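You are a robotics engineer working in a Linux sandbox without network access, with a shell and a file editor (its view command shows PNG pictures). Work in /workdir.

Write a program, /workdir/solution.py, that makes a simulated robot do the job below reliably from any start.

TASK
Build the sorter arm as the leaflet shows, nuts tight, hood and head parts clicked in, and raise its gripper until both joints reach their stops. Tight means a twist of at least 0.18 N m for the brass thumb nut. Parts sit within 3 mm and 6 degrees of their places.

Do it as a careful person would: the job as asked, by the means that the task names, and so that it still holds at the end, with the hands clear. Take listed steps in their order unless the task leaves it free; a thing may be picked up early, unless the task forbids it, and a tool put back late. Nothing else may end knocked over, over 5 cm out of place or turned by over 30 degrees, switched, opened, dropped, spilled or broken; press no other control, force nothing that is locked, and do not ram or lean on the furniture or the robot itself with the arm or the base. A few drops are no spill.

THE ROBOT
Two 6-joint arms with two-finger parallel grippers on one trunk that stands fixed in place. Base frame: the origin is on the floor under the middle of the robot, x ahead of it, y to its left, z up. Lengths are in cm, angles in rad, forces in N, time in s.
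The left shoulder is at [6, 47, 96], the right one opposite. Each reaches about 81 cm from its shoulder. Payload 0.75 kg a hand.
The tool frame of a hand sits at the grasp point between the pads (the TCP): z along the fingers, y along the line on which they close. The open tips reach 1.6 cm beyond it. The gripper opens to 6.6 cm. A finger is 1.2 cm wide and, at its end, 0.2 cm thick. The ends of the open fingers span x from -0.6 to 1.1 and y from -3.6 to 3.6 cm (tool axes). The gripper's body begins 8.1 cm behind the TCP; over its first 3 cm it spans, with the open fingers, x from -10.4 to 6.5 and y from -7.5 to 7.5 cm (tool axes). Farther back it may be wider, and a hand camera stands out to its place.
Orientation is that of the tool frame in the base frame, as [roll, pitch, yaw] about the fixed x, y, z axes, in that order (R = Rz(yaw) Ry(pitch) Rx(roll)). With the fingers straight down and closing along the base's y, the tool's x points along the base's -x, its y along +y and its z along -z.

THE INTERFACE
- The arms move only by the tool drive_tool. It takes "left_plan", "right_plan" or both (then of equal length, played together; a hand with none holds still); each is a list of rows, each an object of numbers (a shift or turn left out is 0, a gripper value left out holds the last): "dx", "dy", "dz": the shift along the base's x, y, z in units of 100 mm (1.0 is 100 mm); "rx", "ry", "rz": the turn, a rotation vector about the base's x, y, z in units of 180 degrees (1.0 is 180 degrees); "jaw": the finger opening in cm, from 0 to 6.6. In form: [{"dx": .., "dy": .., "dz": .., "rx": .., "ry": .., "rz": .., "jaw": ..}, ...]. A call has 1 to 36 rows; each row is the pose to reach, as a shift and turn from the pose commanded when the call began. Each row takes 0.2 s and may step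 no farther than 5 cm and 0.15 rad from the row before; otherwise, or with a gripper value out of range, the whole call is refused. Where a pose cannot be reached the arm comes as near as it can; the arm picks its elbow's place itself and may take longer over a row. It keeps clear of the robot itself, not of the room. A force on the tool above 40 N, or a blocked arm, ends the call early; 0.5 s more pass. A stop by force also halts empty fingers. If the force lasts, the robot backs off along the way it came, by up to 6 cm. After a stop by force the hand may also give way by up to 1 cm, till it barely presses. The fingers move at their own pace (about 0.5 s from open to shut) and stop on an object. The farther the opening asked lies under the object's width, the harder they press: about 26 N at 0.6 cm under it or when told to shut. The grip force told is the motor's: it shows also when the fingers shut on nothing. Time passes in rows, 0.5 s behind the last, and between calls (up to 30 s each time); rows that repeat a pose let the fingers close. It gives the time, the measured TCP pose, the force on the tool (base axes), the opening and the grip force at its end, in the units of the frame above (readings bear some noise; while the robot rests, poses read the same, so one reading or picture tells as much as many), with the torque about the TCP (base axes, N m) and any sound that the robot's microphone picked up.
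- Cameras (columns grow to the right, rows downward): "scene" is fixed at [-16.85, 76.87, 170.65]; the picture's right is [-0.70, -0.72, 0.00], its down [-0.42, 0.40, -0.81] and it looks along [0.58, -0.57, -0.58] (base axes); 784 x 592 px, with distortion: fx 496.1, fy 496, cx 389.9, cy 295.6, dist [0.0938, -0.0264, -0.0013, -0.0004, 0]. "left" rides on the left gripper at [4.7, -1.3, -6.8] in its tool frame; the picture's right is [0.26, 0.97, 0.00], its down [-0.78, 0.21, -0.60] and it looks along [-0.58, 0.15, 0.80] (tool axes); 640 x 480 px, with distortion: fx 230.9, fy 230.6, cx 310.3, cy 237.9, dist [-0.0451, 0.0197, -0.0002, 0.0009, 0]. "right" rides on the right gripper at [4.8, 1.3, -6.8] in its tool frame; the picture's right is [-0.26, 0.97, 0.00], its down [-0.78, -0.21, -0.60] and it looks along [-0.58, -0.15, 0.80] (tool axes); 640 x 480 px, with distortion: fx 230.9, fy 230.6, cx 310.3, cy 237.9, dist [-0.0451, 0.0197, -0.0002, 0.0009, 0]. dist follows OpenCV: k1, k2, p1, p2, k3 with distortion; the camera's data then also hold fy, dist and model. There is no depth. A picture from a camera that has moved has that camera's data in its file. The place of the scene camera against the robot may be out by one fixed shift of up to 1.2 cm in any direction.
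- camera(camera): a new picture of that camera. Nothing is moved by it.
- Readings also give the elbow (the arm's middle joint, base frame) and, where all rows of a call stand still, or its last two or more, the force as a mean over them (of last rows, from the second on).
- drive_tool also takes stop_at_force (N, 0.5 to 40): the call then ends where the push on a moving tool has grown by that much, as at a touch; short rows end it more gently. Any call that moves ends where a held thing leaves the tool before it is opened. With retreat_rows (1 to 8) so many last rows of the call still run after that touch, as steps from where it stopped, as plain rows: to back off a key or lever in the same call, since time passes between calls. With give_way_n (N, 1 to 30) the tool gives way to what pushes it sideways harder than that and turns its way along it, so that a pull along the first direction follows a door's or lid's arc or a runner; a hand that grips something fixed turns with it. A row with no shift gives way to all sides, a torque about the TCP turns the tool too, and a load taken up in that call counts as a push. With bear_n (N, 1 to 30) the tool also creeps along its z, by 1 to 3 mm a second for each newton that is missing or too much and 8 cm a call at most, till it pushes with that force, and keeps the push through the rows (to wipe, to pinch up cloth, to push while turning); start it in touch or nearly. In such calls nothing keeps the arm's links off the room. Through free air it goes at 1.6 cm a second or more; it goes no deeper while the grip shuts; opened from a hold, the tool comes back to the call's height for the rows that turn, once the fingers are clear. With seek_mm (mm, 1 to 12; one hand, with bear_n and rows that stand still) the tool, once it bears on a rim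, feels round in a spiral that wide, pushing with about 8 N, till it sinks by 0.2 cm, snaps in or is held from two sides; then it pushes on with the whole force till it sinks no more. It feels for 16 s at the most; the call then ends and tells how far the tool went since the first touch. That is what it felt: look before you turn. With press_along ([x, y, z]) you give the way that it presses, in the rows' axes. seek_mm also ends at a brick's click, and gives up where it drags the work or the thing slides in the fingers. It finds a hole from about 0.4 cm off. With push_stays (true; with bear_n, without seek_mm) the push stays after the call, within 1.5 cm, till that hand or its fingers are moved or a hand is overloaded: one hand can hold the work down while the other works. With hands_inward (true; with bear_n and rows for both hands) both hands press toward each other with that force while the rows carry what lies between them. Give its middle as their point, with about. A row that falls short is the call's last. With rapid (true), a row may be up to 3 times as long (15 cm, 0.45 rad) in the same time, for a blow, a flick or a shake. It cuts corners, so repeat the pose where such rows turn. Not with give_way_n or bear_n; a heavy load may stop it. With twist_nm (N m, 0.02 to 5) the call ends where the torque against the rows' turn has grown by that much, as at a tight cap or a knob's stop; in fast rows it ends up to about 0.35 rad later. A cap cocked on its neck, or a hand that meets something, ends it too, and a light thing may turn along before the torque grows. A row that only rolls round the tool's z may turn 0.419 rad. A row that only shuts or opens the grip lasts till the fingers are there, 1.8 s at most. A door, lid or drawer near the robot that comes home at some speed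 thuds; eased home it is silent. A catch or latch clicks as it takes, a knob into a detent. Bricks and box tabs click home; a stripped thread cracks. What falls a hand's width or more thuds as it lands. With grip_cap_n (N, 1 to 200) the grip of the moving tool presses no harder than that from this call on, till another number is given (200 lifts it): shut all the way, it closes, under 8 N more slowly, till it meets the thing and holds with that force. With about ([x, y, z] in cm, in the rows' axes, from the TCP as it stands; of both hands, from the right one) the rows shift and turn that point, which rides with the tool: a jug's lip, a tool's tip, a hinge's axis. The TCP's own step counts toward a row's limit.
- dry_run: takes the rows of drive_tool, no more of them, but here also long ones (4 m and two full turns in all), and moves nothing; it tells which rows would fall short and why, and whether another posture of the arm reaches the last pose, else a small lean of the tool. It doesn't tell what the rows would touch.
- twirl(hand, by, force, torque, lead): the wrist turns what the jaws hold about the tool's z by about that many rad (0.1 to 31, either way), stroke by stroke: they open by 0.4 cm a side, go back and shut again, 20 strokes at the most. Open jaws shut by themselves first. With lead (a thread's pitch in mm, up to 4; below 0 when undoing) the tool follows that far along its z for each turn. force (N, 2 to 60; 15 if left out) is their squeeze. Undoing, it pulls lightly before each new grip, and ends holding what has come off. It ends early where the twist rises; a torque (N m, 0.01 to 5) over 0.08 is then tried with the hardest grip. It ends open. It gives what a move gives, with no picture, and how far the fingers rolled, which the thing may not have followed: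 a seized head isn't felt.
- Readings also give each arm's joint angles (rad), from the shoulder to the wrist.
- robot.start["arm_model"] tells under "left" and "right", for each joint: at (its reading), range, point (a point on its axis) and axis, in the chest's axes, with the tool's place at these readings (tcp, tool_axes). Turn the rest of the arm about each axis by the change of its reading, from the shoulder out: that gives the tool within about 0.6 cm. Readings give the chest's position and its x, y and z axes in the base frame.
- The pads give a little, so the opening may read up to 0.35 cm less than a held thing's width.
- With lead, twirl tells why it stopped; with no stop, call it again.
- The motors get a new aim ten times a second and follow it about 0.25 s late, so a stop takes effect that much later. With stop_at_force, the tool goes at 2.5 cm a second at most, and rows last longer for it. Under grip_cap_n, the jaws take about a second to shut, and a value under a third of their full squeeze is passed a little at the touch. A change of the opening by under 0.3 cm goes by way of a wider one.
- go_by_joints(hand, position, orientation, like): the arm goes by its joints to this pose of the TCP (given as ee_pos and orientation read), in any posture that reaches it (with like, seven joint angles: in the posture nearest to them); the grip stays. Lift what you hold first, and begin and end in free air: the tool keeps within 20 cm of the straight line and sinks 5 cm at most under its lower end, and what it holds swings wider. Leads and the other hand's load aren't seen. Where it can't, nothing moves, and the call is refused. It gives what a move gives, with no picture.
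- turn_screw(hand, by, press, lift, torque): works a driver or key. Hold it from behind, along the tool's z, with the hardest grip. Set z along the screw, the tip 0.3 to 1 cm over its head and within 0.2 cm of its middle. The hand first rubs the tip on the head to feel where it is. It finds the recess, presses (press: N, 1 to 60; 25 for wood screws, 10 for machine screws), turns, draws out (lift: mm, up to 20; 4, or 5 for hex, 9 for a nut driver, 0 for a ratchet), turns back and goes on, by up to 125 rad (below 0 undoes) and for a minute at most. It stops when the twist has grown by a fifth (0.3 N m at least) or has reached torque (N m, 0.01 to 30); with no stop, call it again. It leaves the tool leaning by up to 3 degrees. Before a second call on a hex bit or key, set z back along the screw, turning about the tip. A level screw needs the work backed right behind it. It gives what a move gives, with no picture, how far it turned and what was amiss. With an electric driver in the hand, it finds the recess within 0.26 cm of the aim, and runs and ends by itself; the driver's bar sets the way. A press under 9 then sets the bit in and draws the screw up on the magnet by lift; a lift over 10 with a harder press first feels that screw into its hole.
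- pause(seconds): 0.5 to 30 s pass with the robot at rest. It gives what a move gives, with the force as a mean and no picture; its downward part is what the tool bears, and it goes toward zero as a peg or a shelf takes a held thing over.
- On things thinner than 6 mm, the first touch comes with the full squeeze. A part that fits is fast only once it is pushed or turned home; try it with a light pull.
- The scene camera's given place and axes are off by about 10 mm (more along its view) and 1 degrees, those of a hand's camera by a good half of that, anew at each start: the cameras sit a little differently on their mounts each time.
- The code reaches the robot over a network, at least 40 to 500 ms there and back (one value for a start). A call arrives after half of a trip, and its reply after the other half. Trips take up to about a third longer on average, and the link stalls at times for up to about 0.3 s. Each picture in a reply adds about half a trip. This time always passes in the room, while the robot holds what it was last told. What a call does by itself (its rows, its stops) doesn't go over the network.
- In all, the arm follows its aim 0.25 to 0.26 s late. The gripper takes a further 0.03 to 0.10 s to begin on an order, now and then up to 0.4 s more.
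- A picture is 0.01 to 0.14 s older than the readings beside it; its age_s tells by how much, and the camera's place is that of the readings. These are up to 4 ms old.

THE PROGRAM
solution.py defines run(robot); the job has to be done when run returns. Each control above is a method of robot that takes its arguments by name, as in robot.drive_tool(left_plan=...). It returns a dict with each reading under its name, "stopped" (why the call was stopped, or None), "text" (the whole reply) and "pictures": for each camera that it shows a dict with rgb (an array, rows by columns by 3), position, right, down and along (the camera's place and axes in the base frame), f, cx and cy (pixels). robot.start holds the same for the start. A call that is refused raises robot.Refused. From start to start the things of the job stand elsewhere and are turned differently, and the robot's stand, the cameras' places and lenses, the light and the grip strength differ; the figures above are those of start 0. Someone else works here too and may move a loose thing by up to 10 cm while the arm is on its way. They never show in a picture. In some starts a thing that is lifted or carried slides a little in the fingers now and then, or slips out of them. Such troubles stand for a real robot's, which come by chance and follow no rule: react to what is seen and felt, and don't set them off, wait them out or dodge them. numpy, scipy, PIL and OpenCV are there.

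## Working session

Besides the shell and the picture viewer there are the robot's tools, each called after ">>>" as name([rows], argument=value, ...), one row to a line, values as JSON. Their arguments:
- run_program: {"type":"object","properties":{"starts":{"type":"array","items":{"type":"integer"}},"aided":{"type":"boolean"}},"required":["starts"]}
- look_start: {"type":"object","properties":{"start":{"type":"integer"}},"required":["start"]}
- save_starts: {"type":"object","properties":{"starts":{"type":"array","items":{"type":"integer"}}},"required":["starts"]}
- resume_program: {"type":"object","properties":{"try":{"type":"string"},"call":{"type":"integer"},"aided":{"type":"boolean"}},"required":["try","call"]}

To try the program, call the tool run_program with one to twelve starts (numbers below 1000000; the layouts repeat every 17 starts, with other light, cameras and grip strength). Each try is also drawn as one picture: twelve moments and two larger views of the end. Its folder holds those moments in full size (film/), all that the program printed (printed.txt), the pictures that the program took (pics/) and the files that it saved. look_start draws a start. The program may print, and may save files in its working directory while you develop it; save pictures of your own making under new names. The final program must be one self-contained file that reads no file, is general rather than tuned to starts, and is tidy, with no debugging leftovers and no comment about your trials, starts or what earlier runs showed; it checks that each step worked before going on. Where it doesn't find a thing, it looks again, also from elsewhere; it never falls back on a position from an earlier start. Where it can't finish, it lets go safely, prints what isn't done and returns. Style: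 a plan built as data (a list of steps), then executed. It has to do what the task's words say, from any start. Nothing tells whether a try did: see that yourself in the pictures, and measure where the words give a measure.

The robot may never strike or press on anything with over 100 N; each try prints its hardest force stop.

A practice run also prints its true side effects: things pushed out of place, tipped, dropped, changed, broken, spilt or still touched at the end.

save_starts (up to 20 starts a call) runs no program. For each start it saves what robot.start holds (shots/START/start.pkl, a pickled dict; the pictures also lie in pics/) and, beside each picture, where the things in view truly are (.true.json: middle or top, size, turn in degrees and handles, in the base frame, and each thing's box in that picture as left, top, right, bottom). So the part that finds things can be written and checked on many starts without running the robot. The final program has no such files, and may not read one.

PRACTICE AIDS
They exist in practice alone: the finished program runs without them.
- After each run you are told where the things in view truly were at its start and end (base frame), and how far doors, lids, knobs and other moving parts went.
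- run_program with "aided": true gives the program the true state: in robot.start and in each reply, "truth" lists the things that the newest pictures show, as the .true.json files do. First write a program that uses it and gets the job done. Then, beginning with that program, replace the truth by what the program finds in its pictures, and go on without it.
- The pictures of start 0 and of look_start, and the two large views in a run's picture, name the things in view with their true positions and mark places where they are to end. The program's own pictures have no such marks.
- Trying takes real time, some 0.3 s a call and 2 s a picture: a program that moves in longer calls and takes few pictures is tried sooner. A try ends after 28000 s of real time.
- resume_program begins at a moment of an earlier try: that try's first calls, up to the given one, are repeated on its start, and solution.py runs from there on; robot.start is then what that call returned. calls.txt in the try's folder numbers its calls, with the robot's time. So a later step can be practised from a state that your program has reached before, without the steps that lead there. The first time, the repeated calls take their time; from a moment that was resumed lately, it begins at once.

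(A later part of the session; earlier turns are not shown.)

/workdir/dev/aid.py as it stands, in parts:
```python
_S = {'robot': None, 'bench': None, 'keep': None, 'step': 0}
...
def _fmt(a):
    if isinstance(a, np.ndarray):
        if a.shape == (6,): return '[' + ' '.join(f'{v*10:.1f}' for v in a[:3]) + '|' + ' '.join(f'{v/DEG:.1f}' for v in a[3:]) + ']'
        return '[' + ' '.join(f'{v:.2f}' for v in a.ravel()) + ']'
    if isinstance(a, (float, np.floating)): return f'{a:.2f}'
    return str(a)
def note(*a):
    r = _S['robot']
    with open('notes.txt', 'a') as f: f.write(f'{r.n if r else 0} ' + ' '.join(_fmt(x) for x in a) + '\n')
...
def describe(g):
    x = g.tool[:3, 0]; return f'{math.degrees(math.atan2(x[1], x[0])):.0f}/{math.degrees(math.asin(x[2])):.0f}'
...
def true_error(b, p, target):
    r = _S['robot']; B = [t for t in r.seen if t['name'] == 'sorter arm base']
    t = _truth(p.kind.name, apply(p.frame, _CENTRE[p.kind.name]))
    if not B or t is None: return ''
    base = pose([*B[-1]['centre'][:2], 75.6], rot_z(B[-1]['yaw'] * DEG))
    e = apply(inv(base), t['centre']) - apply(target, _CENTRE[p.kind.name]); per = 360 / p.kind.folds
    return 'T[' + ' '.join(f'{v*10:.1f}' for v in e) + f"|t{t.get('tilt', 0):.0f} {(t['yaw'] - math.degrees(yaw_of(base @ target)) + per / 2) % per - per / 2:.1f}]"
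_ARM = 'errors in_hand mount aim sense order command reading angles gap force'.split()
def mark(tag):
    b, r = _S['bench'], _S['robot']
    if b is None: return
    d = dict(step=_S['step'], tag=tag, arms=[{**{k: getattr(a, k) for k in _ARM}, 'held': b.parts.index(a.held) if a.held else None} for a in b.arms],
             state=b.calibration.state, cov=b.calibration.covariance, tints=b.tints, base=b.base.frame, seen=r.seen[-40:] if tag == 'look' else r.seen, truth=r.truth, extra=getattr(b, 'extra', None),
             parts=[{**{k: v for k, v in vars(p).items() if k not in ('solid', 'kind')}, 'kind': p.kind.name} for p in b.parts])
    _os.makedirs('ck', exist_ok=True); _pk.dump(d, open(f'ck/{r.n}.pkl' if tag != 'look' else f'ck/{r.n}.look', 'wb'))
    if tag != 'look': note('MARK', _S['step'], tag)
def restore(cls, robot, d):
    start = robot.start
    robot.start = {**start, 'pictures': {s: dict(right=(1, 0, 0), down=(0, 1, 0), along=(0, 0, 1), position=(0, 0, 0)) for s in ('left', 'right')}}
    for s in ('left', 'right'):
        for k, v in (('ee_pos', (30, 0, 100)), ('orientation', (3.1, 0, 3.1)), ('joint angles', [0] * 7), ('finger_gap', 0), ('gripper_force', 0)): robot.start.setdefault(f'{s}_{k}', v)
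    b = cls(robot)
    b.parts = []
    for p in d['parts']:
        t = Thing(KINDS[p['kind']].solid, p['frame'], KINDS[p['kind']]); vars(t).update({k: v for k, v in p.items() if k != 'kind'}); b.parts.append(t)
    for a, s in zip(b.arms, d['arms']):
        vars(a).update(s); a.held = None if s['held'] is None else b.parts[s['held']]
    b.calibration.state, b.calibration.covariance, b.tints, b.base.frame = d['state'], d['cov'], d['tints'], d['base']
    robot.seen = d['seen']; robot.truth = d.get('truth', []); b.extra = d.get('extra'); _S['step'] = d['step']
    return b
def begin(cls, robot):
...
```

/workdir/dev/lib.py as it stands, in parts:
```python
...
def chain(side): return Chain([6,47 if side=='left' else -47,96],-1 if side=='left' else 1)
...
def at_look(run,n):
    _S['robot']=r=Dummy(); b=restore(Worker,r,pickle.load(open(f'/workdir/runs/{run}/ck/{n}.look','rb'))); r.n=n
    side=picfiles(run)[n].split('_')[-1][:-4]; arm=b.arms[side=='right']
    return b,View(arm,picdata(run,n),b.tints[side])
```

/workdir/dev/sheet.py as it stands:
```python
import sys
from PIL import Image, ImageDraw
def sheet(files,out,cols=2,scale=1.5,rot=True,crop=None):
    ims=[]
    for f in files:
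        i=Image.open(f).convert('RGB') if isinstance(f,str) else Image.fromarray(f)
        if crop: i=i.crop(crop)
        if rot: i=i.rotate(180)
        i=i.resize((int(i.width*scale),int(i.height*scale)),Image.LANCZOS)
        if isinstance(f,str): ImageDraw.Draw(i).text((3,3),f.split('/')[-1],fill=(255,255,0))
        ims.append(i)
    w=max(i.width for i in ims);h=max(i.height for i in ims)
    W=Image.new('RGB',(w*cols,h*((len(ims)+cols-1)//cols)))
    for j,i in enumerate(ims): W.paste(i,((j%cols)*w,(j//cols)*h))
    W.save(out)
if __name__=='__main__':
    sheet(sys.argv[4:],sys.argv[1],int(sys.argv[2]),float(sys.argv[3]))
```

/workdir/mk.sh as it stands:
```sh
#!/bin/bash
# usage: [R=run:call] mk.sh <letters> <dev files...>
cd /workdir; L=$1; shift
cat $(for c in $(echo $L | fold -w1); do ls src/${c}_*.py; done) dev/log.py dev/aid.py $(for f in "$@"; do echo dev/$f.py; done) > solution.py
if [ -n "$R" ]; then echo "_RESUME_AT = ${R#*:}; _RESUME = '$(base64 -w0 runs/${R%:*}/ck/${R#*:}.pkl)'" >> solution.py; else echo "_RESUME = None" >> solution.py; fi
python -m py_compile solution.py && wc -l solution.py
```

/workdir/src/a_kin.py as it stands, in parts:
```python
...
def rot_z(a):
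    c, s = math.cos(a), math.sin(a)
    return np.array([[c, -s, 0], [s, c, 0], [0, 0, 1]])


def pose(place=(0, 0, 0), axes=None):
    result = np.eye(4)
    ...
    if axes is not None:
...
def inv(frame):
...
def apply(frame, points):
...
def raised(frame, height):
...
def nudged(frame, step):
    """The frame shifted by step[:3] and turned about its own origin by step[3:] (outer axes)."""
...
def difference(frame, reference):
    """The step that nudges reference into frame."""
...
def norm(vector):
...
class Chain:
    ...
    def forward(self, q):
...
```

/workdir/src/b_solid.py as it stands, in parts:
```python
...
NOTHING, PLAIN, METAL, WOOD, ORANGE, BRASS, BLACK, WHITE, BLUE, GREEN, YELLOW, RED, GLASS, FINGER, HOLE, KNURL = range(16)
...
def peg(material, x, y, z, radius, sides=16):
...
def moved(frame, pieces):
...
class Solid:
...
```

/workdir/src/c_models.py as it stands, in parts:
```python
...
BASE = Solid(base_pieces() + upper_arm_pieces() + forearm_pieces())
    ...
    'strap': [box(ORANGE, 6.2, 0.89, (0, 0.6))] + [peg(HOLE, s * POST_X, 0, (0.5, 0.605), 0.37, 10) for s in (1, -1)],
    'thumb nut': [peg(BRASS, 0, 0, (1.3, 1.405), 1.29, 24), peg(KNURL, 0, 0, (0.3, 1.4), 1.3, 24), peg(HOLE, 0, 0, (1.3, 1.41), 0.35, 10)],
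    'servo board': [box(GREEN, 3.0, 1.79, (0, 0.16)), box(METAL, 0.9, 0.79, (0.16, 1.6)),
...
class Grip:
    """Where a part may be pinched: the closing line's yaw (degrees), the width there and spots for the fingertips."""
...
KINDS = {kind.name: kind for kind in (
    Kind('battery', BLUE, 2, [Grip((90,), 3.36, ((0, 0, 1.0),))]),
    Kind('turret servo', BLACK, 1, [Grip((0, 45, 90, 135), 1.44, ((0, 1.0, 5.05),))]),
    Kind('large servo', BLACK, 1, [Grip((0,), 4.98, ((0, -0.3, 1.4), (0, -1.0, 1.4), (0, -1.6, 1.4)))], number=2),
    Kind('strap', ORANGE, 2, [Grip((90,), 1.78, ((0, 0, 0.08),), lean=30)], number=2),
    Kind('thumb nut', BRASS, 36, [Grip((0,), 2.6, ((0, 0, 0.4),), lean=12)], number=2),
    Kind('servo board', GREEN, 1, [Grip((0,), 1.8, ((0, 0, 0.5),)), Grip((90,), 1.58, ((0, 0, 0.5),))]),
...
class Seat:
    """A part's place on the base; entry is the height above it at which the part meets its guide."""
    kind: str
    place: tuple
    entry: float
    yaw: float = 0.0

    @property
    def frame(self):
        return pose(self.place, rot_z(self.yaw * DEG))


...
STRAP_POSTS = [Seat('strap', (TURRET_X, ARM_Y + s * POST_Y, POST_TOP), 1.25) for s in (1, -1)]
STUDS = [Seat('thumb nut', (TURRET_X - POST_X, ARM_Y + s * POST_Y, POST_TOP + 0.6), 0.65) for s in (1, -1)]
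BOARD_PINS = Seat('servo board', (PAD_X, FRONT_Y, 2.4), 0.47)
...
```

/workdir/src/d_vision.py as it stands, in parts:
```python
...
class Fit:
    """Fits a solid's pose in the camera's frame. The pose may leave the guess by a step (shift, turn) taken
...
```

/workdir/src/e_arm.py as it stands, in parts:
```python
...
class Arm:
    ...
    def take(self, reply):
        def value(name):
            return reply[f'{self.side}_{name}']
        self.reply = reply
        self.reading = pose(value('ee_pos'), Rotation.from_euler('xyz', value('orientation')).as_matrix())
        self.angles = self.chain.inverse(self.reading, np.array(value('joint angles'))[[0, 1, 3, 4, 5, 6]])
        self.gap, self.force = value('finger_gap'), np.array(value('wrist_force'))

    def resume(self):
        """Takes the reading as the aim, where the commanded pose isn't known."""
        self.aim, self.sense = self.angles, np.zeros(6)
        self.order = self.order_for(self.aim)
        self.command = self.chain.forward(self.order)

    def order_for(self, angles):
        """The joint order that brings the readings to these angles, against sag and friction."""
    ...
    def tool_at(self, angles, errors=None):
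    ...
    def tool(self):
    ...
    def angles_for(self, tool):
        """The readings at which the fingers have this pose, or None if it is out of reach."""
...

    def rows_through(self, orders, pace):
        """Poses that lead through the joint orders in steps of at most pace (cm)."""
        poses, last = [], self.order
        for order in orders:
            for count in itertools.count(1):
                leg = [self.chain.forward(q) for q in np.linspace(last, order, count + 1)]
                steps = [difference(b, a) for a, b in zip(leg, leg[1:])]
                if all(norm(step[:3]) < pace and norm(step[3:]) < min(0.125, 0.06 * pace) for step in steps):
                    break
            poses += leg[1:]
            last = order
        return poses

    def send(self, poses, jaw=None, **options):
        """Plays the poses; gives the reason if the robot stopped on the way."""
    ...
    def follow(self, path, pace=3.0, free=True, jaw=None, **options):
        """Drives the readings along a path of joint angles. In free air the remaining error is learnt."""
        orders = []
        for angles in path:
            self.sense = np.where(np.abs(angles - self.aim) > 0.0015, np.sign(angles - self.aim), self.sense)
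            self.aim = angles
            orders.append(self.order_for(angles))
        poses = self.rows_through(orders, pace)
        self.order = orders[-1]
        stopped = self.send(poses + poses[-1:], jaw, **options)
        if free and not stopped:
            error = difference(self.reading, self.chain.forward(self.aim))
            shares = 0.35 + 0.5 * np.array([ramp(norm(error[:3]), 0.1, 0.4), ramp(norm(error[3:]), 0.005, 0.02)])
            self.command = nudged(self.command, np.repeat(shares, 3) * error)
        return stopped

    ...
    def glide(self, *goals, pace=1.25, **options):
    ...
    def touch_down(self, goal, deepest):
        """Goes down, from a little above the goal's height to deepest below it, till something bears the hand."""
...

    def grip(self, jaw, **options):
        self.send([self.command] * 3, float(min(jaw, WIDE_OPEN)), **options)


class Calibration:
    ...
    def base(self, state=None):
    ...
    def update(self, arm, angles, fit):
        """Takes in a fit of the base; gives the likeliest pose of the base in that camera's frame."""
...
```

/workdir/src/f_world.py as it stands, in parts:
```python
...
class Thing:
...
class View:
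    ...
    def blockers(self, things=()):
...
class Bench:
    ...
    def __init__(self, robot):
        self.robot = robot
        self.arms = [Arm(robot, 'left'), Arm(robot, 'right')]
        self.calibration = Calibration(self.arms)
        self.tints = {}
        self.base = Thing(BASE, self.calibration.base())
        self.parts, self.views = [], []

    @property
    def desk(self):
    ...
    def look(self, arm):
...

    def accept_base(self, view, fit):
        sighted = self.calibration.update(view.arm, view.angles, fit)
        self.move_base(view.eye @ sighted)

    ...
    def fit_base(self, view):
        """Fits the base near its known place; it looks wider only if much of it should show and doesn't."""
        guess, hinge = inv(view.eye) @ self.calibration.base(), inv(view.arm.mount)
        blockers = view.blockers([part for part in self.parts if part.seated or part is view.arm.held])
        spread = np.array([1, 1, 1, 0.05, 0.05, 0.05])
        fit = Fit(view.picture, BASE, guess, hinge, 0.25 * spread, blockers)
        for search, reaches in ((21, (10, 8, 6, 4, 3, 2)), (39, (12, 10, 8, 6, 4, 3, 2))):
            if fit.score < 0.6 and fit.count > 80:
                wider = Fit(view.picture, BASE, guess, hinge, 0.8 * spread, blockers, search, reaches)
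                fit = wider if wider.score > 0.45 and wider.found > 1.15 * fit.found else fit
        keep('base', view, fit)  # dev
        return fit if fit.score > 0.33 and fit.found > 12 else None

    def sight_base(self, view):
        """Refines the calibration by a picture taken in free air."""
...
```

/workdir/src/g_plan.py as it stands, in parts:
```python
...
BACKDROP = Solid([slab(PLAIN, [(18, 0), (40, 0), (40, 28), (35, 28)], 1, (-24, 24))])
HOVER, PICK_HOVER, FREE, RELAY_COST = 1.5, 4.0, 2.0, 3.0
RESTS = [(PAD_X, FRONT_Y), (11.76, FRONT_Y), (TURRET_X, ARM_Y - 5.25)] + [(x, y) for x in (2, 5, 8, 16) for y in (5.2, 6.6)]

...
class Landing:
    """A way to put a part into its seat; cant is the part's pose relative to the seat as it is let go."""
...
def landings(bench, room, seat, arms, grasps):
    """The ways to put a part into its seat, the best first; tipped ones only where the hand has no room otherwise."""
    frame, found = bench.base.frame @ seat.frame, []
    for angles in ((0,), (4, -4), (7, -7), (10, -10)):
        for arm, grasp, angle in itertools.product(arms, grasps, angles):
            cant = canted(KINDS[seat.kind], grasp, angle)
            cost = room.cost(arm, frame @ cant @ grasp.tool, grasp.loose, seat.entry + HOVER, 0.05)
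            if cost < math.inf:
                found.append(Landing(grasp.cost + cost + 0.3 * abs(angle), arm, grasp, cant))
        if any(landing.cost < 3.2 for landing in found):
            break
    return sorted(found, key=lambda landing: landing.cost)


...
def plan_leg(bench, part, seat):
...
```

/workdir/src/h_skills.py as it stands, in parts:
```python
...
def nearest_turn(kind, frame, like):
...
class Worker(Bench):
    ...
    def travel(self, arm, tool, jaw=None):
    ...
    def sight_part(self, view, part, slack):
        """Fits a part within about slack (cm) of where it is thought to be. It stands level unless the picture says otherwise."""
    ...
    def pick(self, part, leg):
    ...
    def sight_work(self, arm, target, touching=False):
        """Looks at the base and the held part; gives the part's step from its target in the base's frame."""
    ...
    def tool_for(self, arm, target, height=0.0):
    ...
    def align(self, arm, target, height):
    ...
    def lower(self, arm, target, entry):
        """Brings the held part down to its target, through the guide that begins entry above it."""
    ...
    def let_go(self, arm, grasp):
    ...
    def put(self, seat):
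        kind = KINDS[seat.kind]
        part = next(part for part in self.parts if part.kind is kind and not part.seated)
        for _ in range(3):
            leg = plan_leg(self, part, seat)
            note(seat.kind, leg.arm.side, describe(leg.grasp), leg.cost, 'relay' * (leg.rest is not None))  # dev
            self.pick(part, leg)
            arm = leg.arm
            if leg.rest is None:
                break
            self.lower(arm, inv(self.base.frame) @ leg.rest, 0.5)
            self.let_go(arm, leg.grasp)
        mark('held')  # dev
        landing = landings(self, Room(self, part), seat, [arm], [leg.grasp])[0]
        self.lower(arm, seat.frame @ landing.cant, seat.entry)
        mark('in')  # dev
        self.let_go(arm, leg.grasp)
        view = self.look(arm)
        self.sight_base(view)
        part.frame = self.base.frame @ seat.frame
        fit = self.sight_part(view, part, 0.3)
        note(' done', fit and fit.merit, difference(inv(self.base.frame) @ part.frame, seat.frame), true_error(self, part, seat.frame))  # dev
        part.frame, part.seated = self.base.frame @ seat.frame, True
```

```bash
cd /workdir; python - <<'E'
from dev.ed import sub, between
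f='src/e_arm.py'
sub(f,'''        self.order = self.order_for(self.aim)
        self.command = self.chain.forward(self.order)
''','''        self.order, self.command = self.order_for(self.aim), self.reading
        self.bias = difference(self.command, self.chain.forward(self.order))
''')
sub(f,'''        self.gap, self.force = value('finger_gap'), np.array(value('wrist_force'))
''','''        self.gap, self.force = value('finger_gap'), np.array(value('wrist_force'))
        self.twist = -float(self.reading[:3, 2] @ value('torque'))
''')
sub(f,'''    def rows_through(self, orders, pace):''','''    def pose_for(self, order):
        return nudged(self.chain.forward(order), self.bias)

    def rows_through(self, orders, pace):''')
sub(f,"leg = [self.chain.forward(q) for q in np.linspace(last, order, count + 1)]","leg = [self.pose_for(q) for q in np.linspace(last, order, count + 1)]")
sub(f,"            self.command = nudged(self.command, np.repeat(shares, 3) * error)\n","            self.bias = self.bias - np.repeat(shares, 3) * error\n")
sub(f,'''    def grip(self, jaw''','''    def roll(self, angle, rate, **options):
        """Turns the last joint alone (above 0: clockwise as the hand sees it), by at most rate a row."""
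        count = math.ceil(abs(angle) / rate)
        poses = [self.command @ pose(axes=rot_z(angle * (k + 1) / count)) for k in range(count)]
        step = np.array([0, 0, 0, 0, 0, self.chain.sign * angle])
        self.aim, self.order = self.aim + step, self.order + step
        return self.send(poses + poses[-1:] * 2, **options)

    def grip(self, jaw''')
sub('dev/aid.py',"_ARM = 'errors in_hand mount aim sense order command reading angles gap force'.split()","_ARM = 'errors in_hand mount aim sense order command bias reading angles gap force twist'.split()")
sub('dev/aid.py',"        vars(a).update(s); a.held","        a.bias = np.zeros(6); vars(a).update(s); a.held")
sub('dev/aid.py',"('finger_gap', 0), ('gripper_force', 0))","('finger_gap', 0), ('gripper_force', 0), ('wrist_force', (0, 0, 0)), ('torque', (0, 0, 0)))")
E
cat > dev/m3.py <<'E'


def check(b, arm, part, seat):
    view = b.look(arm); base = b.fit_base(view)
    fit = b.sight_part(view, part, 0.3)
    note(' nut', base and base.score, fit and fit.merit, difference(inv(b.base.frame) @ part.frame, seat.frame), true_error(b, part, seat.frame))

def say(arm, tag, ref):
    note(tag, f'q6 {arm.angles[5]:.3f} lag {arm.angles[5] - arm.aim[5]:.3f} tw {arm.twist:.3f} gap {arm.gap:.2f}', arm.force, (arm.tool[:3, 3] - ref) * 10, arm.reply['left_gripper_force'])

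def run(robot):
    b = begin(Worker, robot)
    arm = b.arms[0]; seat = STUDS[1]; part = arm.held; s = arm.chain.sign
    ref = arm.tool[:3, 3].copy()
    say(arm, 'start', ref)
    for stroke in range(12):
        left = 2.2 - s * arm.aim[5]
        stop = None
        for k in range(4 if stroke == 0 else 2):
            stop = arm.roll(left / (4 if stroke == 0 else 2), 0.14 if stroke == 0 else 0.4, twist_nm=0.12)
            say(arm, f'roll{stroke}', ref)
            if stop: break
        arm.grip(3.4); arm.held = None
        say(arm, 'open', ref)
        check(b, arm, part, seat)
        arm.roll(-2.2 - s * arm.aim[5], 0.4)
        say(arm, 'back', ref)
        if stop: break
        goal = arm.tool_at(arm.aim); goal[:3, 3] = apply(part.frame, (0, 0, 2.0))
        arm.glide(goal)
        say(arm, 'moved', ref)
        arm.grip(0.0, grip_cap_n=12); arm.grip(0.0)
        say(arm, 'shut', ref)
    mark('down')
    arm.grip(0.0, grip_cap_n=200)
    say(arm, 'hard', ref)
    for k in range(40):
        arm.roll(0.04, 0.04)
        say(arm, 'step', ref)
    arm.grip(3.4)
    check(b, arm, part, seat)
E
R=013_start16:233 ./mk.sh abcdefgh m3; head -5 runs/013_start16/calls.txt; sed -n 231,236p runs/013_start16/calls.txt | cut -c1-200
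```

```text
1705 solution.py
1 1.8 s drive_tool
2 3.5 s drive_tool
3 3.7 s camera
4 5.2 s camera
5 8.6 s drive_tool
231 587.3 s drive_tool
232 588.4 s drive_tool
233 588.6 s camera
234 612.6 s twirl
235 612.8 s camera
236 614.8 s drive_tool
```

>>> resume_program(try="013_start16", call=233, aided=true)

```text
start 16: the program crashed; ended at 448 s after 16 calls; force stops 1, the hardest at 44 N; side effects: none; picture: runs/014_start16/film.png
truly, at the start (base frame, cm): sorter arm base middle [36.5, 6.1, 81.4], turned -90.0 degrees; large servo middle [39.4, 32.8, 76.6], turned -12.0 degrees; servo strap middle [39.1, 44.5, 76.5], turned -90.0 degrees; large servo middle [30.9, 35.5, 76.6], turned 90.0 degrees; servo strap middle [44.1, 44.5, 76.5], turned -90.0 degrees; turret servo middle [31.6, -18.6, 78.4], turned -113.0 degrees; servo board middle [43.8, -18.6, 76.9], turned 0.0 degrees; battery pack middle [29.9, -28.5, 76.4], turned -90.0 degrees; brass thumb nut middle [30.0, 56.2, 75.7], turned 150.0 degrees; brass thumb nut middle [23.5, 44.2, 75.7], turned 134.0 degrees; board hood middle [38.4, -31.7, 76.9], turned 52.0 degrees; wrist servo middle [24.8, -15.9, 76.6], turned -25.0 degrees; wrist camera middle [39.5, -50.4, 77.2], turned 111.0 degrees; claw gripper middle [29.7, -42.4, 76.5], turned -108.0 degrees; upper arm middle [37.5, 10.2, 89.7], turned to -0.0 degrees (shut 0.0, open 30.0); forearm middle [37.5, -1.8, 87.8], turned to -0.0 degrees (shut 0.0, open 25.0)
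truly, at the end (base frame, cm): sorter arm base middle [36.6, 6.0, 81.4], turned -90.0 degrees; large servo middle [32.8, 14.8, 83.5], turned -90.0 degrees; servo strap middle [31.8, 14.7, 85.1], turned 90.0 degrees; large servo middle [42.4, 14.8, 83.5], turned 90.0 degrees; servo strap middle [43.4, 14.8, 85.1], turned 90.0 degrees; turret servo middle [36.5, 21.3, 80.1], turned -89.0 degrees; servo board middle [43.8, -18.6, 76.9], turned 0.0 degrees; battery pack middle [30.6, -5.7, 78.1], turned -90.0 degrees; brass thumb nut middle [48.5, 20.1, 75.7], turned -147.0 degrees; brass thumb nut middle [31.7, 20.0, 86.6], turned 172.0 degrees; board hood middle [38.4, -31.7, 76.9], turned 52.0 degrees; wrist servo middle [24.8, -15.9, 76.6], turned -25.0 degrees; wrist camera middle [39.5, -50.4, 77.2], turned 111.0 degrees; claw gripper middle [29.7, -42.4, 76.5], turned -108.0 degrees; upper arm middle [37.5, 10.2, 89.7], turned to -0.0 degrees (shut 0.0, open 30.0); forearm middle [37.6, -1.8, 87.8], turned to -0.0 degrees (shut 0.0, open 25.0)
truly, parts that move: upper arm turns from 0 (shut) to 30 (open) degrees: -0 at the start, -0 to -0 on the way, -0 at the end; forearm turns from 0 (shut) to 25 (open) degrees: -0 at the start, -0 to -0 on the way, -0 at the end
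Traceback (most recent call last):
  File "solution.py", line 1693, in run
    arm.glide(goal)
    ~~~~~~~~~^^^^^^
  File "solution.py", line 803, in glide
    return self.follow(self.line(*goals), pace, **options)
           ~~~~~~~~~~~^^^^^^^^^^^^^^^^^^^^^^^^^^^^^^^^^^^^
  File "solution.py", line 783, in follow
    stopped = self.send(poses + poses[-1:], jaw, **options)
  File "solution.py", line 767, in send
    self.take(self.robot.drive_tool(**{self.side + '_plan': rows}, **options))
              ~~~~~~~~~~~~~~~~~~~~~^^^^^^^^^^^^^^^^^^^^^^^^^^^^^^^^^^^^^^^^^^
  File "solution.py", line 1594, in call
    r=fn(**kw); s._put(name,kw,r,_time.time()-t); s.reply=r; return r
Refused: row 1 steps farther than a row can; nothing moved
```

```bash
cd /workdir; cat runs/014_start16/notes.txt | cut -c1-250; tail -22 runs/014_start16/calls.txt; head -3 runs/014_start16/calls.txt
```

```text
233 start q6 0.861 lag 0.007 tw 0.019 gap 2.49 [-2.60 2.50 14.80] [0.00 0.00 0.00] 33.30
234 roll0 q6 0.499 lag 0.408 tw 0.059 gap 2.43 [-1.30 0.60 5.50] [0.92 -0.94 1.05] 33.20
235 roll0 q6 -0.276 lag 0.397 tw 0.036 gap 2.43 [1.70 -2.00 4.60] [0.22 -1.36 0.75] 33.10
236 roll0 q6 -1.065 lag 0.372 tw 0.008 gap 2.42 [0.20 -1.90 -1.60] [-0.50 -1.16 0.50] 33.50
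237 roll0 q6 -1.830 lag 0.370 tw 0.043 gap 2.43 [1.10 -1.40 -2.00] [-0.88 -0.56 0.36] 32.90
238 open q6 -1.831 lag 0.369 tw 0.028 gap 3.42 [-0.70 0.70 0.60] [-1.57 0.74 0.13] 0.00
239  nut 0.73 0.74 [1.5 -1.5 3.8|0.0 0.1 0.6] T[0.0 -0.8 5.5|t0 3.0]
240 back q6 2.624 lag 0.424 tw 0.001 gap 3.42 [-1.80 1.30 -0.40] [-2.16 3.40 -0.41] 0.10
241 moved q6 2.634 lag 0.426 tw 0.010 gap 3.42 [0.10 -1.40 -1.80] [-2.13 -0.41 5.25] 0.00
243 shut q6 2.641 lag 0.433 tw 0.010 gap 2.51 [1.40 1.20 -1.10] [-0.12 0.40 6.56] 9.60
244 roll1 q6 0.425 lag 0.421 tw -0.020 gap 2.51 [0.50 2.00 0.20] [0.63 -1.05 6.15] 10.10
245 roll1 q6 -1.826 lag 0.374 tw 0.002 gap 2.04 [-7.40 8.40 3.60] [-2.51 0.93 12.63] 7.30
246 open q6 -1.824 lag 0.376 tw -0.008 gap 3.44 [-0.30 2.00 0.30] [-0.75 -3.19 13.13] 0.10
247  nut 0.69 0.80 [1.7 -1.4 2.2|0.1 0.0 0.5] T[0.0 -0.8 4.5|t0 -4.0]
248 back q6 2.626 lag 0.426 tw -0.009 gap 3.44 [-1.10 2.10 -0.40] [-0.88 -4.03 13.38] 0.00
227 413.8 s drive_tool
228 413.9 s camera
229 415.6 s drive_tool
230 415.7 s camera
231 417.4 s drive_tool
232 418.5 s drive_tool
233 418.7 s camera
234 421.1 s drive_tool
235 423.4 s drive_tool
236 425.6 s drive_tool
237 427.9 s drive_tool
238 429.2 s drive_tool
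239 429.4 s camera
240 433.2 s drive_tool
241 434.5 s drive_tool
242 436.4 s drive_tool
243 437.7 s drive_tool
244 440.0 s drive_tool
245 442.5 s drive_tool
246 443.9 s drive_tool
247 444.1 s camera
248 447.9 s drive_tool
1 1.8 s drive_tool
2 3.5 s drive_tool
3 3.7 s camera
```

```bash
cd /workdir; cat dev/u2.py; cat > dev/n1.py <<'E'
from lib import *
from lib import _fmt
cases=[('013_start16',209,.35),('013_start16',211,.15),('013_start16',213,-.05),('013_start16',215,-.05),('013_start16',235,.55),('013_start21',213,.35),('013_start21',215,.15)]
for r,low,top in ((1.3,.3,1.4),(1.27,.3,1.4),(1.25,.3,1.4),(1.27,.5,1.4)):
    S=Solid([peg(BRASS,0,0,(top-.1,top+.005),r-.01,24),peg(KNURL,0,0,(low,top),r,24),peg(HOLE,0,0,(top-.1,top+.01),.35,10)])
    print(r,low,top)
    for run,n,z in cases:
        b,v=at_look(run,n); b.sight_base(v)
        seat=STUDS[n==235]; k=KINDS['thumb nut']; k.solid=S
        p=Thing(S,b.base.frame@raised(seat.frame,z),k); 
        b.parts=[q for q in b.parts if q.kind is not k]
        f=b.sight_part(v,p,0.3)
        print('  ',n,f'{f.merit:.2f}',_fmt(difference(inv(b.base.frame)@p.frame,raised(seat.frame,z))))
E
cd dev; python n1.py; python show.py 500 013_16:209:w 209:rw 235:rw 207:full 233:full 013_21:238:full
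```

```text
from lib import *
import lib
# re-runs the close-up part fits of runs; chained like in the program
ims=[]
for run in sys.argv[2:]:
    run=run.replace('_','_start'); F=[f for f in read_fits(run) if f['tag']=='part']; last=None
    for f in F:
        b,v=at_look(run,f['n']); c=(v.eye@f['frame'])[:3,3]; p=min(b.parts,key=lambda p:norm(p.frame[:3,3]-c))
        if sys.argv[1] not in p.kind.name: continue
        chained=last and last[0]==p.kind.name and f['n']-last[1]<6 and norm(last[2][:3,3]-c)<2
        if chained: p.frame=last[2]
        t=time.time(); fit=b.sight_part(v,p,0.3 if chained else 1.2); t=time.time()-t; last=(p.kind.name,f['n'],p.frame)
        T=lib._truth(p.kind.name,c); per=360/p.kind.folds
        print(run[-2:],f['n'],p.kind.name[:7],f"{f['merit']:.2f}->{fit.merit if fit else 0:.2f}",T and (np.round(10*(apply(p.frame,CENTRE[p.kind.name])-T['centre'])),round((yaw_of(p.frame)/DEG-T['yaw']+per/2)%per-per/2,1),round(tilt_of(p.frame)/DEG,1),T.get('tilt')),f'{t:.1f}s')
        if fit: ims.append(label(overlay(v.picture,[fitdots(fit)],crop='auto',size=260),f"{run[-2:]}:{f['n']}"))
sheet(ims[:18],'/workdir/v/a.png',6,1,False)
1.3 0.3 1.4
   209 0.69 [0.5 -1.3 -1.8|-0.0 0.1 0.1]
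   211 0.69 [0.6 -0.7 -1.0|0.1 0.1 0.0]
   213 0.64 [0.7 -0.4 -0.8|0.1 -0.0 -0.0]
   215 0.70 [0.5 1.0 -1.5|-0.0 -0.1 -0.1]
   235 0.81 [1.4 -0.6 -1.3|-0.1 0.0 -0.1]
   213 0.69 [0.8 -1.0 -1.0|-0.0 -0.0 -0.0]
   215 0.61 [0.5 -0.5 -0.7|-0.0 -0.0 0.1]
1.27 0.3 1.4
   209 0.68 [0.3 -0.6 -0.6|0.0 0.0 -0.0]
   211 0.73 [0.4 -0.1 -0.0|0.0 0.0 -0.2]
   213 0.71 [0.5 0.2 0.4|0.1 -0.0 0.0]
   215 0.73 [0.4 0.2 0.2|0.0 -0.1 -0.0]
   235 0.81 [0.3 -0.3 0.2|-0.1 -0.0 -0.1]
   213 0.67 [0.6 -0.3 0.1|-0.1 -0.0 -0.0]
   215 0.59 [0.5 -0.3 -0.1|-0.1 -0.0 0.1]
1.25 0.3 1.4
   209 0.60 [0.1 -0.1 0.3|0.0 0.0 -0.1]
   211 0.70 [0.3 0.2 0.7|0.0 -0.0 -0.1]
   213 0.71 [0.3 0.7 1.3|0.1 -0.0 0.1]
   215 0.71 [0.3 -0.4 1.4|0.0 -0.1 0.0]
   235 0.78 [-0.3 -0.2 1.1|-0.1 -0.1 -0.1]
   213 0.65 [0.4 0.2 0.9|-0.1 -0.0 -0.0]
   215 0.58 [0.3 0.7 1.1|-0.0 -0.0 0.1]
1.27 0.5 1.4
   209 0.70 [-0.1 0.6 0.9|0.1 0.0 0.1]
   211 0.73 [0.1 0.8 1.1|0.1 0.1 0.1]
   213 0.65 [0.1 0.9 1.3|0.1 -0.0 -0.1]
   215 0.79 [0.3 -0.1 0.6|-0.0 -0.1 -0.1]
   235 0.75 [-0.5 -0.1 0.9|-0.0 0.0 0.1]
   213 0.69 [0.2 0.9 1.3|-0.0 -0.0 -0.0]
   215 0.67 [0.3 0.7 0.9|0.0 -0.0 0.1]
```

View /workdir/v/a.png

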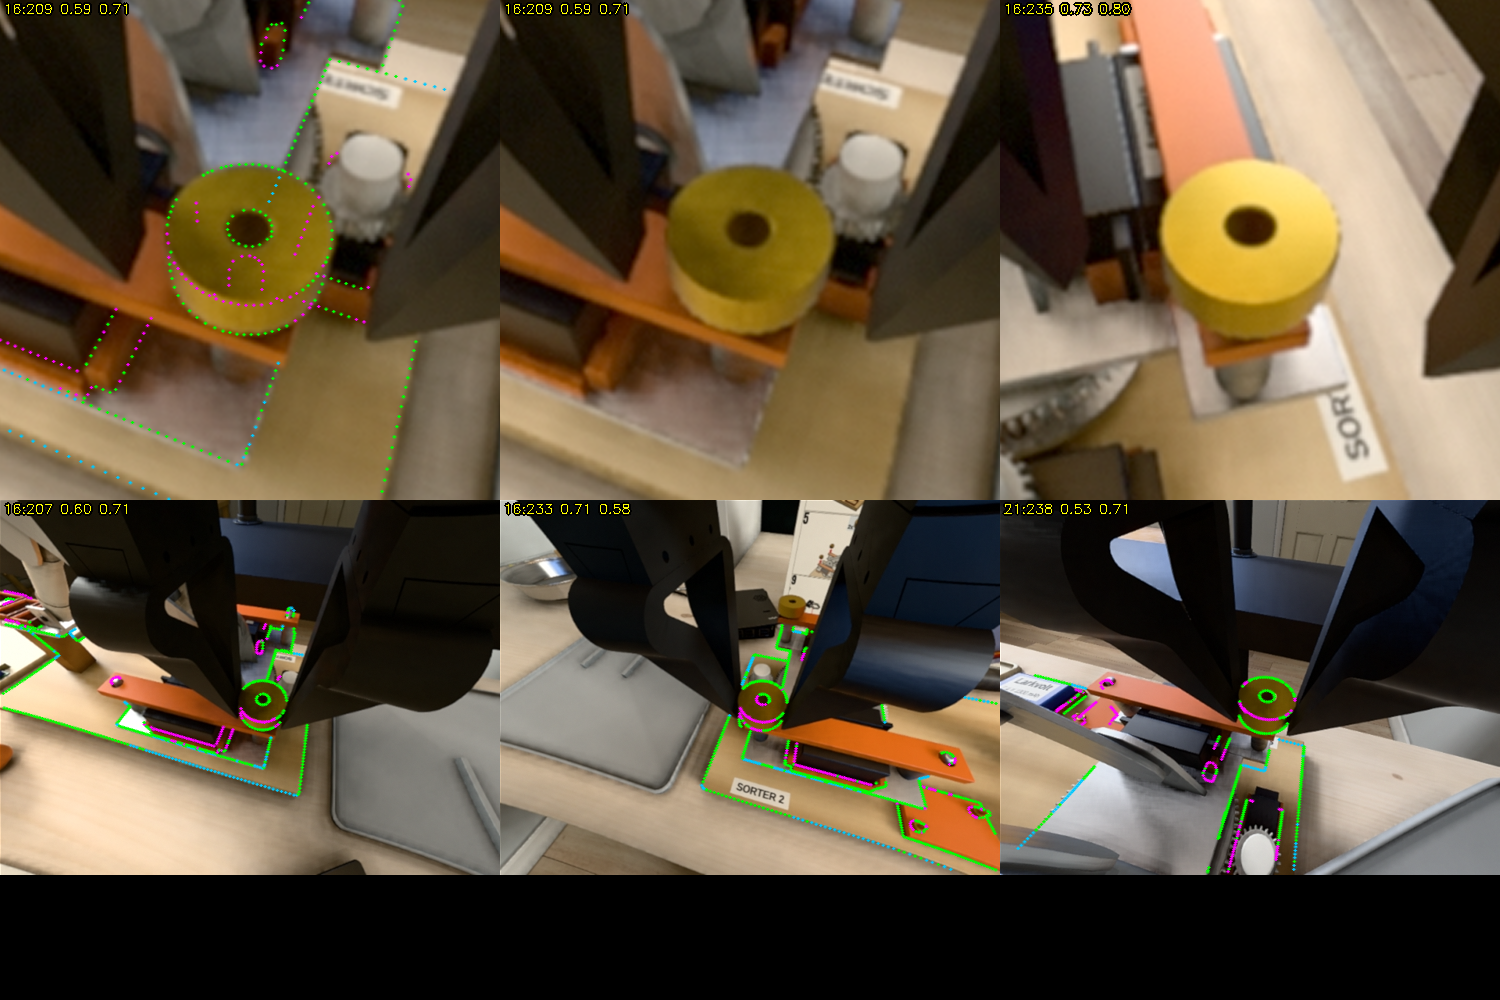

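```bash
cd /workdir; python - <<'E'
from dev.ed import sub, between
f='src/c_models.py'
sub(f,"[peg(BRASS, 0, 0, (1.3, 1.405), 1.29, 24), peg(KNURL, 0, 0, (0.3, 1.4), 1.3, 24),","[peg(BRASS, 0, 0, (1.3, 1.405), 1.26, 24), peg(KNURL, 0, 0, (0.3, 1.4), 1.27, 24),")
sub(f,"[Grip((0,), 2.6, ((0, 0, 0.4),), lean=12)]","[Grip((0, 30, 60, 90, 120, 150), 2.54, ((0, 0, 0.3),), lean=15)]")
sub(f,"    yaw: float = 0.0\n\n    @property","    yaw: float = 0.0\n    threaded: bool = False\n\n    @property")
sub(f,"POST_TOP + 0.6), 0.65) for s in (1, -1)]","POST_TOP + 0.6), 0.65, threaded=True) for s in (1, -1)]")
f='src/f_world.py'
sub(f,"        self.parts, self.views = [], []\n","        self.parts, self.views = [], []\n        self.landmarks = BASE\n")
sub(f,'''    def accept_base(''','''    def renew_landmarks(self):
        """The parts that are in place help to find the base."""
        seated = [part for part in self.parts if part.seated and part.kind.colour != GLASS]
        self.landmarks = Solid(BASE.pieces + [
            piece for part in seated for piece in moved(inv(self.base.frame) @ part.frame, part.solid.pieces)])

    def accept_base(''')
sub(f,"blockers = view.blockers([part for part in self.parts if part.seated or part is view.arm.held])","blockers = view.blockers([part for part in self.parts if part.kind.colour == GLASS or not part.seated])")
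sub(f,"fit = Fit(view.picture, BASE, guess, hinge, 0.25 * spread, blockers)","fit = Fit(view.picture, self.landmarks, guess, hinge, 0.25 * spread, blockers)")
sub(f,"wider = Fit(view.picture, BASE, guess, hinge,","wider = Fit(view.picture, self.landmarks, guess, hinge,")
f='src/g_plan.py'
sub(f,"HOVER, PICK_HOVER, FREE, RELAY_COST = 1.5, 4.0, 2.0, 3.0\n","HOVER, PICK_HOVER, FREE, RELAY_COST, STROKE = 1.5, 4.0, 2.0, 3.0, 2.2\n")
sub(f,'''            if cost < math.inf:
                found.append(Landing(''','''            if cost < math.inf:
                roll = arm.chain.sign * arm.angles_for(frame @ cant @ grasp.tool)[5]
                cost += 0.25 * abs(roll + STROKE) * seat.threaded
                found.append(Landing(''')
f='src/h_skills.py'
sub(f,'''        part.frame, part.seated = self.base.frame @ seat.frame, True''','''        self.settle_in(part, seat)

    def settle_in(self, part, seat):
        play = np.array([0.1, 0.1, 0, 0, 0, 0.02])
        step = difference(nearest_turn(part.kind, inv(self.base.frame) @ part.frame, seat.frame), seat.frame)
        part.frame, part.seated = self.base.frame @ nudged(seat.frame, np.clip(step, -play, play)), True
        self.renew_landmarks()''')
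sub('dev/aid.py',"    robot.seen = d['seen'];","    b.renew_landmarks(); robot.seen = d['seen'];")
E
cat > dev/m3.py <<'E'


def fetch(b, seat):
    kind = KINDS[seat.kind]
    part = next(part for part in b.parts if part.kind is kind and not part.seated)
    for _ in range(3):
        leg = plan_leg(b, part, seat)
        note(seat.kind, leg.arm.side, describe(leg.grasp), leg.cost, 'relay' * (leg.rest is not None))
        b.pick(part, leg)
        arm = leg.arm
        if leg.rest is None:
            break
        b.lower(arm, inv(b.base.frame) @ leg.rest, 0.5)
        b.let_go(arm, leg.grasp)
    mark('held')
    return part, arm, leg.grasp

def check(b, arm, part, seat):
    view = b.look(arm); base = b.sight_base(view)
    fit = b.sight_part(view, part, 0.3)
    note(' nut', base and base.score, fit and fit.merit, difference(inv(b.base.frame) @ part.frame, seat.frame), true_error(b, part, seat.frame))

def say(b, arm, tag, seat):
    note(tag, f'q6 {arm.angles[5]:.3f} lag {arm.angles[5] - arm.aim[5]:.3f} tw {arm.twist:.3f} gap {arm.gap:.2f}', arm.force, apply(inv(b.base.frame @ seat.frame) @ arm.tool, (0, 0, 1.2)) * 10, arm.reply['left_gripper_force'])

def nut(b, seat, strip):
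    part, arm, grasp = fetch(b, seat)
    s = arm.chain.sign
    b.travel(arm, b.tool_for(arm, seat.frame, seat.entry + HOVER))
    b.sight_work(arm, seat.frame)
    b.align(arm, seat.frame, seat.entry + 0.6)
    arm.touch_down(b.tool_for(arm, seat.frame, seat.entry - 0.1), 1.0)
    b.sight_work(arm, seat.frame, True); mark('on')
    note('joints', list(arm.angles.round(2)))
    home = arm.aim[5]
    say(b, arm, 'start', seat)
    for stroke in range(16):
        if stroke == 0: arm.grip(0.0, grip_cap_n=10)
        arm.roll(STROKE - s * arm.aim[5], 0.4)
        say(b, arm, f'roll{stroke}', seat)
        done = abs(arm.twist) > 0.12
        arm.grip(3.4); arm.held = None
        arm.roll((-0.5 if done else -STROKE) - s * arm.aim[5], 0.4)
        say(b, arm, 'back', seat)
        check(b, arm, part, seat)
        goal = b.base.frame @ seat.frame
        error = apply(goal, (0, 0, 0.9)) - apply(arm.tool, (0, 0, 1.2))
        if norm(error) > 0.15:
            goal = pose(apply(goal, (0, 0, 0.9)), arm.tool_at(arm.aim)[:3, :3]) @ pose((0, 0, -1.2))
            arm.glide(goal)
            say(b, arm, 'moved', seat)
        arm.grip(0.0, grip_cap_n=200 if done else 10)
        say(b, arm, 'shut', seat)
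        if done: break
    mark('down')
    for k in range(40 if strip else 20):
        arm.roll(0.03, 0.04)
        say(b, arm, 'step', seat)
        if not strip and abs(arm.twist) > 0.26: break
    arm.grip(3.4)
    check(b, arm, part, seat)
    b.let_go(arm, grasp)
    b.settle_in(part, seat)

def limits(b):
    arm = b.arms[0]
    for q5 in (1.0, 1.3, 1.6, 1.9, 2.1):
        for sgn in (1, -1):
            qs = [np.array([0.5, 0.0, 1.2, 0, q5, sgn * q6]) for q6 in np.arange(1.4, 3.15, 0.2)]
            rows = [dict(zip(('dx', 'dy', 'dz', 'rx', 'ry', 'rz'), (difference(arm.chain.forward(q), arm.command) / (10, 10, 10, math.pi, math.pi, math.pi)).tolist())) for q in qs]
            try: r = b.robot.dry_run(left_plan=rows)
            except Exception as e: note(e)

def run(robot):
    b = begin(Worker, robot)
    P = functools.partial
    steps = [b.find_base, P(limits, b), b.survey] + [P(b.put, s) for s in STRAP_POSTS] + [P(nut, b, s, k) for k, s in enumerate(STUDS)]
    try:
        while _S['step'] < len(steps):
            steps[_S['step']]()
            _S['step'] += 1
            mark('step')
    except Trouble as e:
        note('TROUBLE', e); print(_S['step'], e)
E
./mk.sh abcdefgh m3; cat dev/t9.py
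```

```text
1764 solution.py
from t6 import *
ORDER=[TURRET_POCKET,BATTERY_BAY]+SEATS[2:]
for n in map(int,sys.argv[1:]):
    b=bench_of(n); t0=time.time(); print(n,end=' ')
    for seat in ORDER:
        k=KINDS[seat.kind]; P=[p for p in b.parts if p.kind is k and not p.seated]; s=seat.kind[:2]+seat.kind[-2:]
        if not P: print(s,'absent',end=' | '); continue
        p=P[0]
        try:
            for i in range(3):
                t=time.time(); l=plan_leg(b,p,seat); s+=f' {l.arm.side[0]}{describe(l.grasp)}={l.cost:.1f}'+(f'[{time.time()-t:.0f}s]' if time.time()-t>4 else '')
                if l.rest is None: break
                p.frame=l.rest; r=inv(b.base.frame)@l.rest; s+=f'>({r[0,3]:.0f},{r[1,3]:.0f})'
        except Trouble as e: s+=' FAIL '+str(e)
        print(s,end=' | '); p.frame=b.base.frame@seat.frame; p.seated=True
    print(f'{time.time()-t0:.0f}s')
```

>>> run_program(starts=[16,1,5], aided=true)

```text
start 16: the program ran to its end; ended at 614 s after 344 calls; force stops 1, the hardest at 46 N; side effects: none; picture: runs/015_start16/film.png
truly, at the start (base frame, cm): sorter arm base middle [36.5, 6.1, 81.4], turned -90.0 degrees; large servo middle [39.4, 32.8, 76.6], turned -12.0 degrees; servo strap middle [39.1, 44.5, 76.5], turned -90.0 degrees; large servo middle [30.9, 35.5, 76.6], turned 90.0 degrees; servo strap middle [44.1, 44.5, 76.5], turned -90.0 degrees; turret servo middle [31.6, -18.6, 78.4], turned -113.0 degrees; servo board middle [43.8, -18.6, 76.9], turned 0.0 degrees; battery pack middle [29.9, -28.5, 76.4], turned -90.0 degrees; brass thumb nut middle [30.0, 56.2, 75.7], turned 150.0 degrees; brass thumb nut middle [23.5, 44.2, 75.7], turned 134.0 degrees; board hood middle [38.4, -31.7, 76.9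], turned 52.0 degrees; wrist servo middle [24.8, -15.9, 76.6], turned -25.0 degrees; wrist camera middle [39.5, -50.4, 77.2], turned 111.0 degrees; claw gripper middle [29.7, -42.4, 76.5], turned -108.0 degrees; upper arm middle [37.5, 10.2, 89.7], turned to -0.0 degrees (shut 0.0, open 30.0); forearm middle [37.5, -1.8, 87.8], turned to -0.0 degrees (shut 0.0, open 25.0)
truly, at the end (base frame, cm): sorter arm base middle [40.2, 5.5, 81.4], turned -100.0 degrees; large servo middle [39.4, 32.8, 76.6], turned -12.0 degrees; servo strap middle [36.9, 15.0, 85.1], turned 81.0 degrees; large servo middle [30.9, 35.5, 76.6], turned 90.0 degrees; servo strap middle [48.2, 12.9, 85.1], turned 80.0 degrees; turret servo middle [31.6, -18.6, 78.4], turned -113.0 degrees; servo board middle [43.8, -18.6, 76.9], turned 0.0 degrees; battery pack middle [29.9, -28.5, 76.4], turned -90.0 degrees; brass thumb nut middle [37.9, 25.9, 75.7], turned -125.0 degrees; brass thumb nut middle [43.1, 26.2, 75.7], turned -129.0 degrees; board hood middle [38.4, -31.7, 76.9], turned 52.0 degrees; wrist servo middle [24.8, -15.9, 76.6], turned -25.0 degrees; wrist camera middle [39.5, -50.4, 77.2], turned 111.0 degrees; claw gripper middle [29.7, -42.4, 76.5], turned -108.0 degrees; upper arm middle [41.8, 9.4, 89.7], turned to -0.0 degrees (shut 0.0, open 30.0); forearm middle [39.8, -2.4, 87.8], turned to -0.0 degrees (shut 0.0, open 25.0)
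truly, parts that move: upper arm turns from 0 (shut) to 30 (open) degrees: -0 at the start, -0 to -0 on the way, -0 at the end; forearm turns from 0 (shut) to 25 (open) degrees: -0 at the start, -0 to -0 on the way, -0 at the end; controller power button slides from 0 (shut) to 2 (open) mm: -0 at the start, -0 to -0 on the way, -0 at the end

start 1: the program ran to its end; ended at 789 s after 381 calls; force stops 0; side effects: none; picture: runs/015_start1/film.png
truly, at the start (base frame, cm): sorter arm base middle [51.5, 6.1, 81.4], turned -90.0 degrees; large servo middle [47.1, 48.6, 76.6], turned -32.0 degrees; servo strap middle [53.7, 44.5, 76.5], turned -90.0 degrees; large servo middle [45.5, 35.5, 76.6], turned 90.0 degrees; servo strap middle [58.7, 44.5, 76.5], turned -90.0 degrees; turret servo middle [46.5, -20.0, 78.4], turned -90.0 degrees; servo board middle [57.0, -21.3, 77.0], turned -90.0 degrees; battery pack middle [48.4, -28.1, 76.4], turned 53.0 degrees; brass thumb nut middle [58.3, 34.2, 76.1], turned 162.0 degrees; board hood middle [57.3, -30.5, 76.9], turned -90.0 degrees; wrist servo middle [38.9, -31.7, 76.6], turned 146.0 degrees; wrist camera middle [48.9, -46.4, 77.2], turned -101.0 degrees; claw gripper middle [48.7, -37.6, 76.5], turned -90.0 degrees; forearm middle [52.5, -1.8, 87.8], turned to -0.0 degrees (shut 0.0, open 25.0); upper arm middle [52.5, 10.2, 89.7], turned to -0.0 degrees (shut 0.0, open 30.0); cream head tray middle [51.5, -29.5, 75.6], turned -90.0 degrees
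truly, at the end (base frame, cm): sorter arm base middle [54.0, 6.1, 81.4], turned -98.0 degrees; large servo middle [47.1, 48.5, 76.6], turned -32.0 degrees; servo strap middle [61.9, 13.7, 85.1], turned -98.0 degrees; large servo middle [45.5, 35.5, 76.6], turned 90.0 degrees; servo strap middle [50.5, 15.3, 85.1], turned 82.0 degrees; turret servo middle [46.5, -20.0, 78.4], turned -90.0 degrees; servo board middle [57.0, -21.3, 77.0], turned -90.0 degrees; battery pack middle [48.4, -28.1, 76.4], turned 53.0 degrees; brass thumb nut middle [45.8, 19.8, 76.2], turned -142.0 degrees; board hood middle [57.3, -30.5, 76.9], turned -90.0 degrees; wrist servo middle [38.9, -31.7, 76.6], turned 146.0 degrees; wrist camera middle [48.9, -46.4, 77.2], turned -101.0 degrees; claw gripper middle [48.7, -37.6, 76.5], turned -90.0 degrees; upper arm middle [55.6, 10.0, 89.7], turned to -0.0 degrees (shut 0.0, open 30.0); forearm middle [53.8, -1.9, 87.8], turned to -0.0 degrees (shut 0.0, open 25.0); grey servo tray middle [51.1, 40.5, 75.6], turned -90.0 degrees
truly, parts that move: forearm turns from 0 (shut) to 25 (open) degrees: -0 at the start, -0 to -0 on the way, -0 at the end; upper arm turns from 0 (shut) to 30 (open) degrees: -0 at the start, -0 to -0 on the way, -0 at the end

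start 5: the program ran to its end; ended at 124 s after 57 calls; force stops 0; side effects: none; picture: runs/015_start5/film.png
truly, at the start (base frame, cm): sorter arm base middle [51.5, 1.1, 81.4], turned -90.0 degrees; large servo middle [43.9, 43.9, 76.6], turned 150.0 degrees; servo strap middle [53.0, 41.6, 76.5], turned -91.0 degrees; large servo middle [44.7, 32.6, 76.6], turned 89.0 degrees; servo strap middle [58.0, 41.5, 76.5], turned -90.0 degrees; turret servo middle [45.2, -30.1, 78.4], turned 11.0 degrees; servo board middle [55.5, -25.4, 77.0], turned 148.0 degrees; battery pack middle [43.7, -54.3, 76.0], turned -20.0 degrees; brass thumb nut middle [46.6, 26.0, 76.2], turned -34.0 degrees; brass thumb nut middle [38.8, 18.3, 75.7], turned 110.0 degrees; board hood middle [54.1, -34.5, 76.9], turned 116.0 degrees; wrist servo middle [39.4, -25.5, 76.6], turned -84.0 degrees; wrist camera middle [42.7, -43.0, 77.6], turned -108.0 degrees; claw gripper middle [44.5, -37.6, 76.5], turned 178.0 degrees; upper arm middle [52.5, 5.2, 89.7], turned to -0.0 degrees (shut 0.0, open 30.0); forearm middle [52.5, -6.8, 87.8], turned to -0.0 degrees (shut 0.0, open 25.0)
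truly, at the end (base frame, cm): sorter arm base middle [51.5, 1.0, 81.4], turned -90.0 degrees; large servo middle [43.9, 43.9, 76.6], turned 150.0 degrees; servo strap middle [58.4, 9.7, 85.1], turned 90.0 degrees; large servo middle [44.7, 32.6, 76.6], turned 89.0 degrees; servo strap middle [58.0, 41.5, 76.5], turned -90.0 degrees; turret servo middle [45.2, -30.1, 78.4], turned 11.0 degrees; servo board middle [55.5, -25.4, 77.0], turned 148.0 degrees; battery pack middle [43.7, -54.3, 76.0], turned -20.0 degrees; brass thumb nut middle [46.6, 26.0, 76.2], turned -34.0 degrees; brass thumb nut middle [38.8, 18.3, 75.7], turned 110.0 degrees; board hood middle [54.1, -34.5, 76.9], turned 116.0 degrees; wrist servo middle [39.4, -25.5, 76.6], turned -84.0 degrees; wrist camera middle [42.7, -43.0, 77.6], turned -108.0 degrees; claw gripper middle [44.5, -37.6, 76.5], turned 178.0 degrees; grey servo tray middle [50.4, 37.6, 75.6], turned -90.0 degrees; short five-millimetre bolt middle [65.2, 44.2, 75.3], turned -50.0 degrees
truly, parts that move: upper arm turns from 0 (shut) to 30 (open) degrees: -0 at the start, -0 to -0 on the way, -0 at the end; forearm turns from 0 (shut) to 25 (open) degrees: -0 at the start, -0 to -0 on the way, -0 at the end
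4 it is not where it was
```

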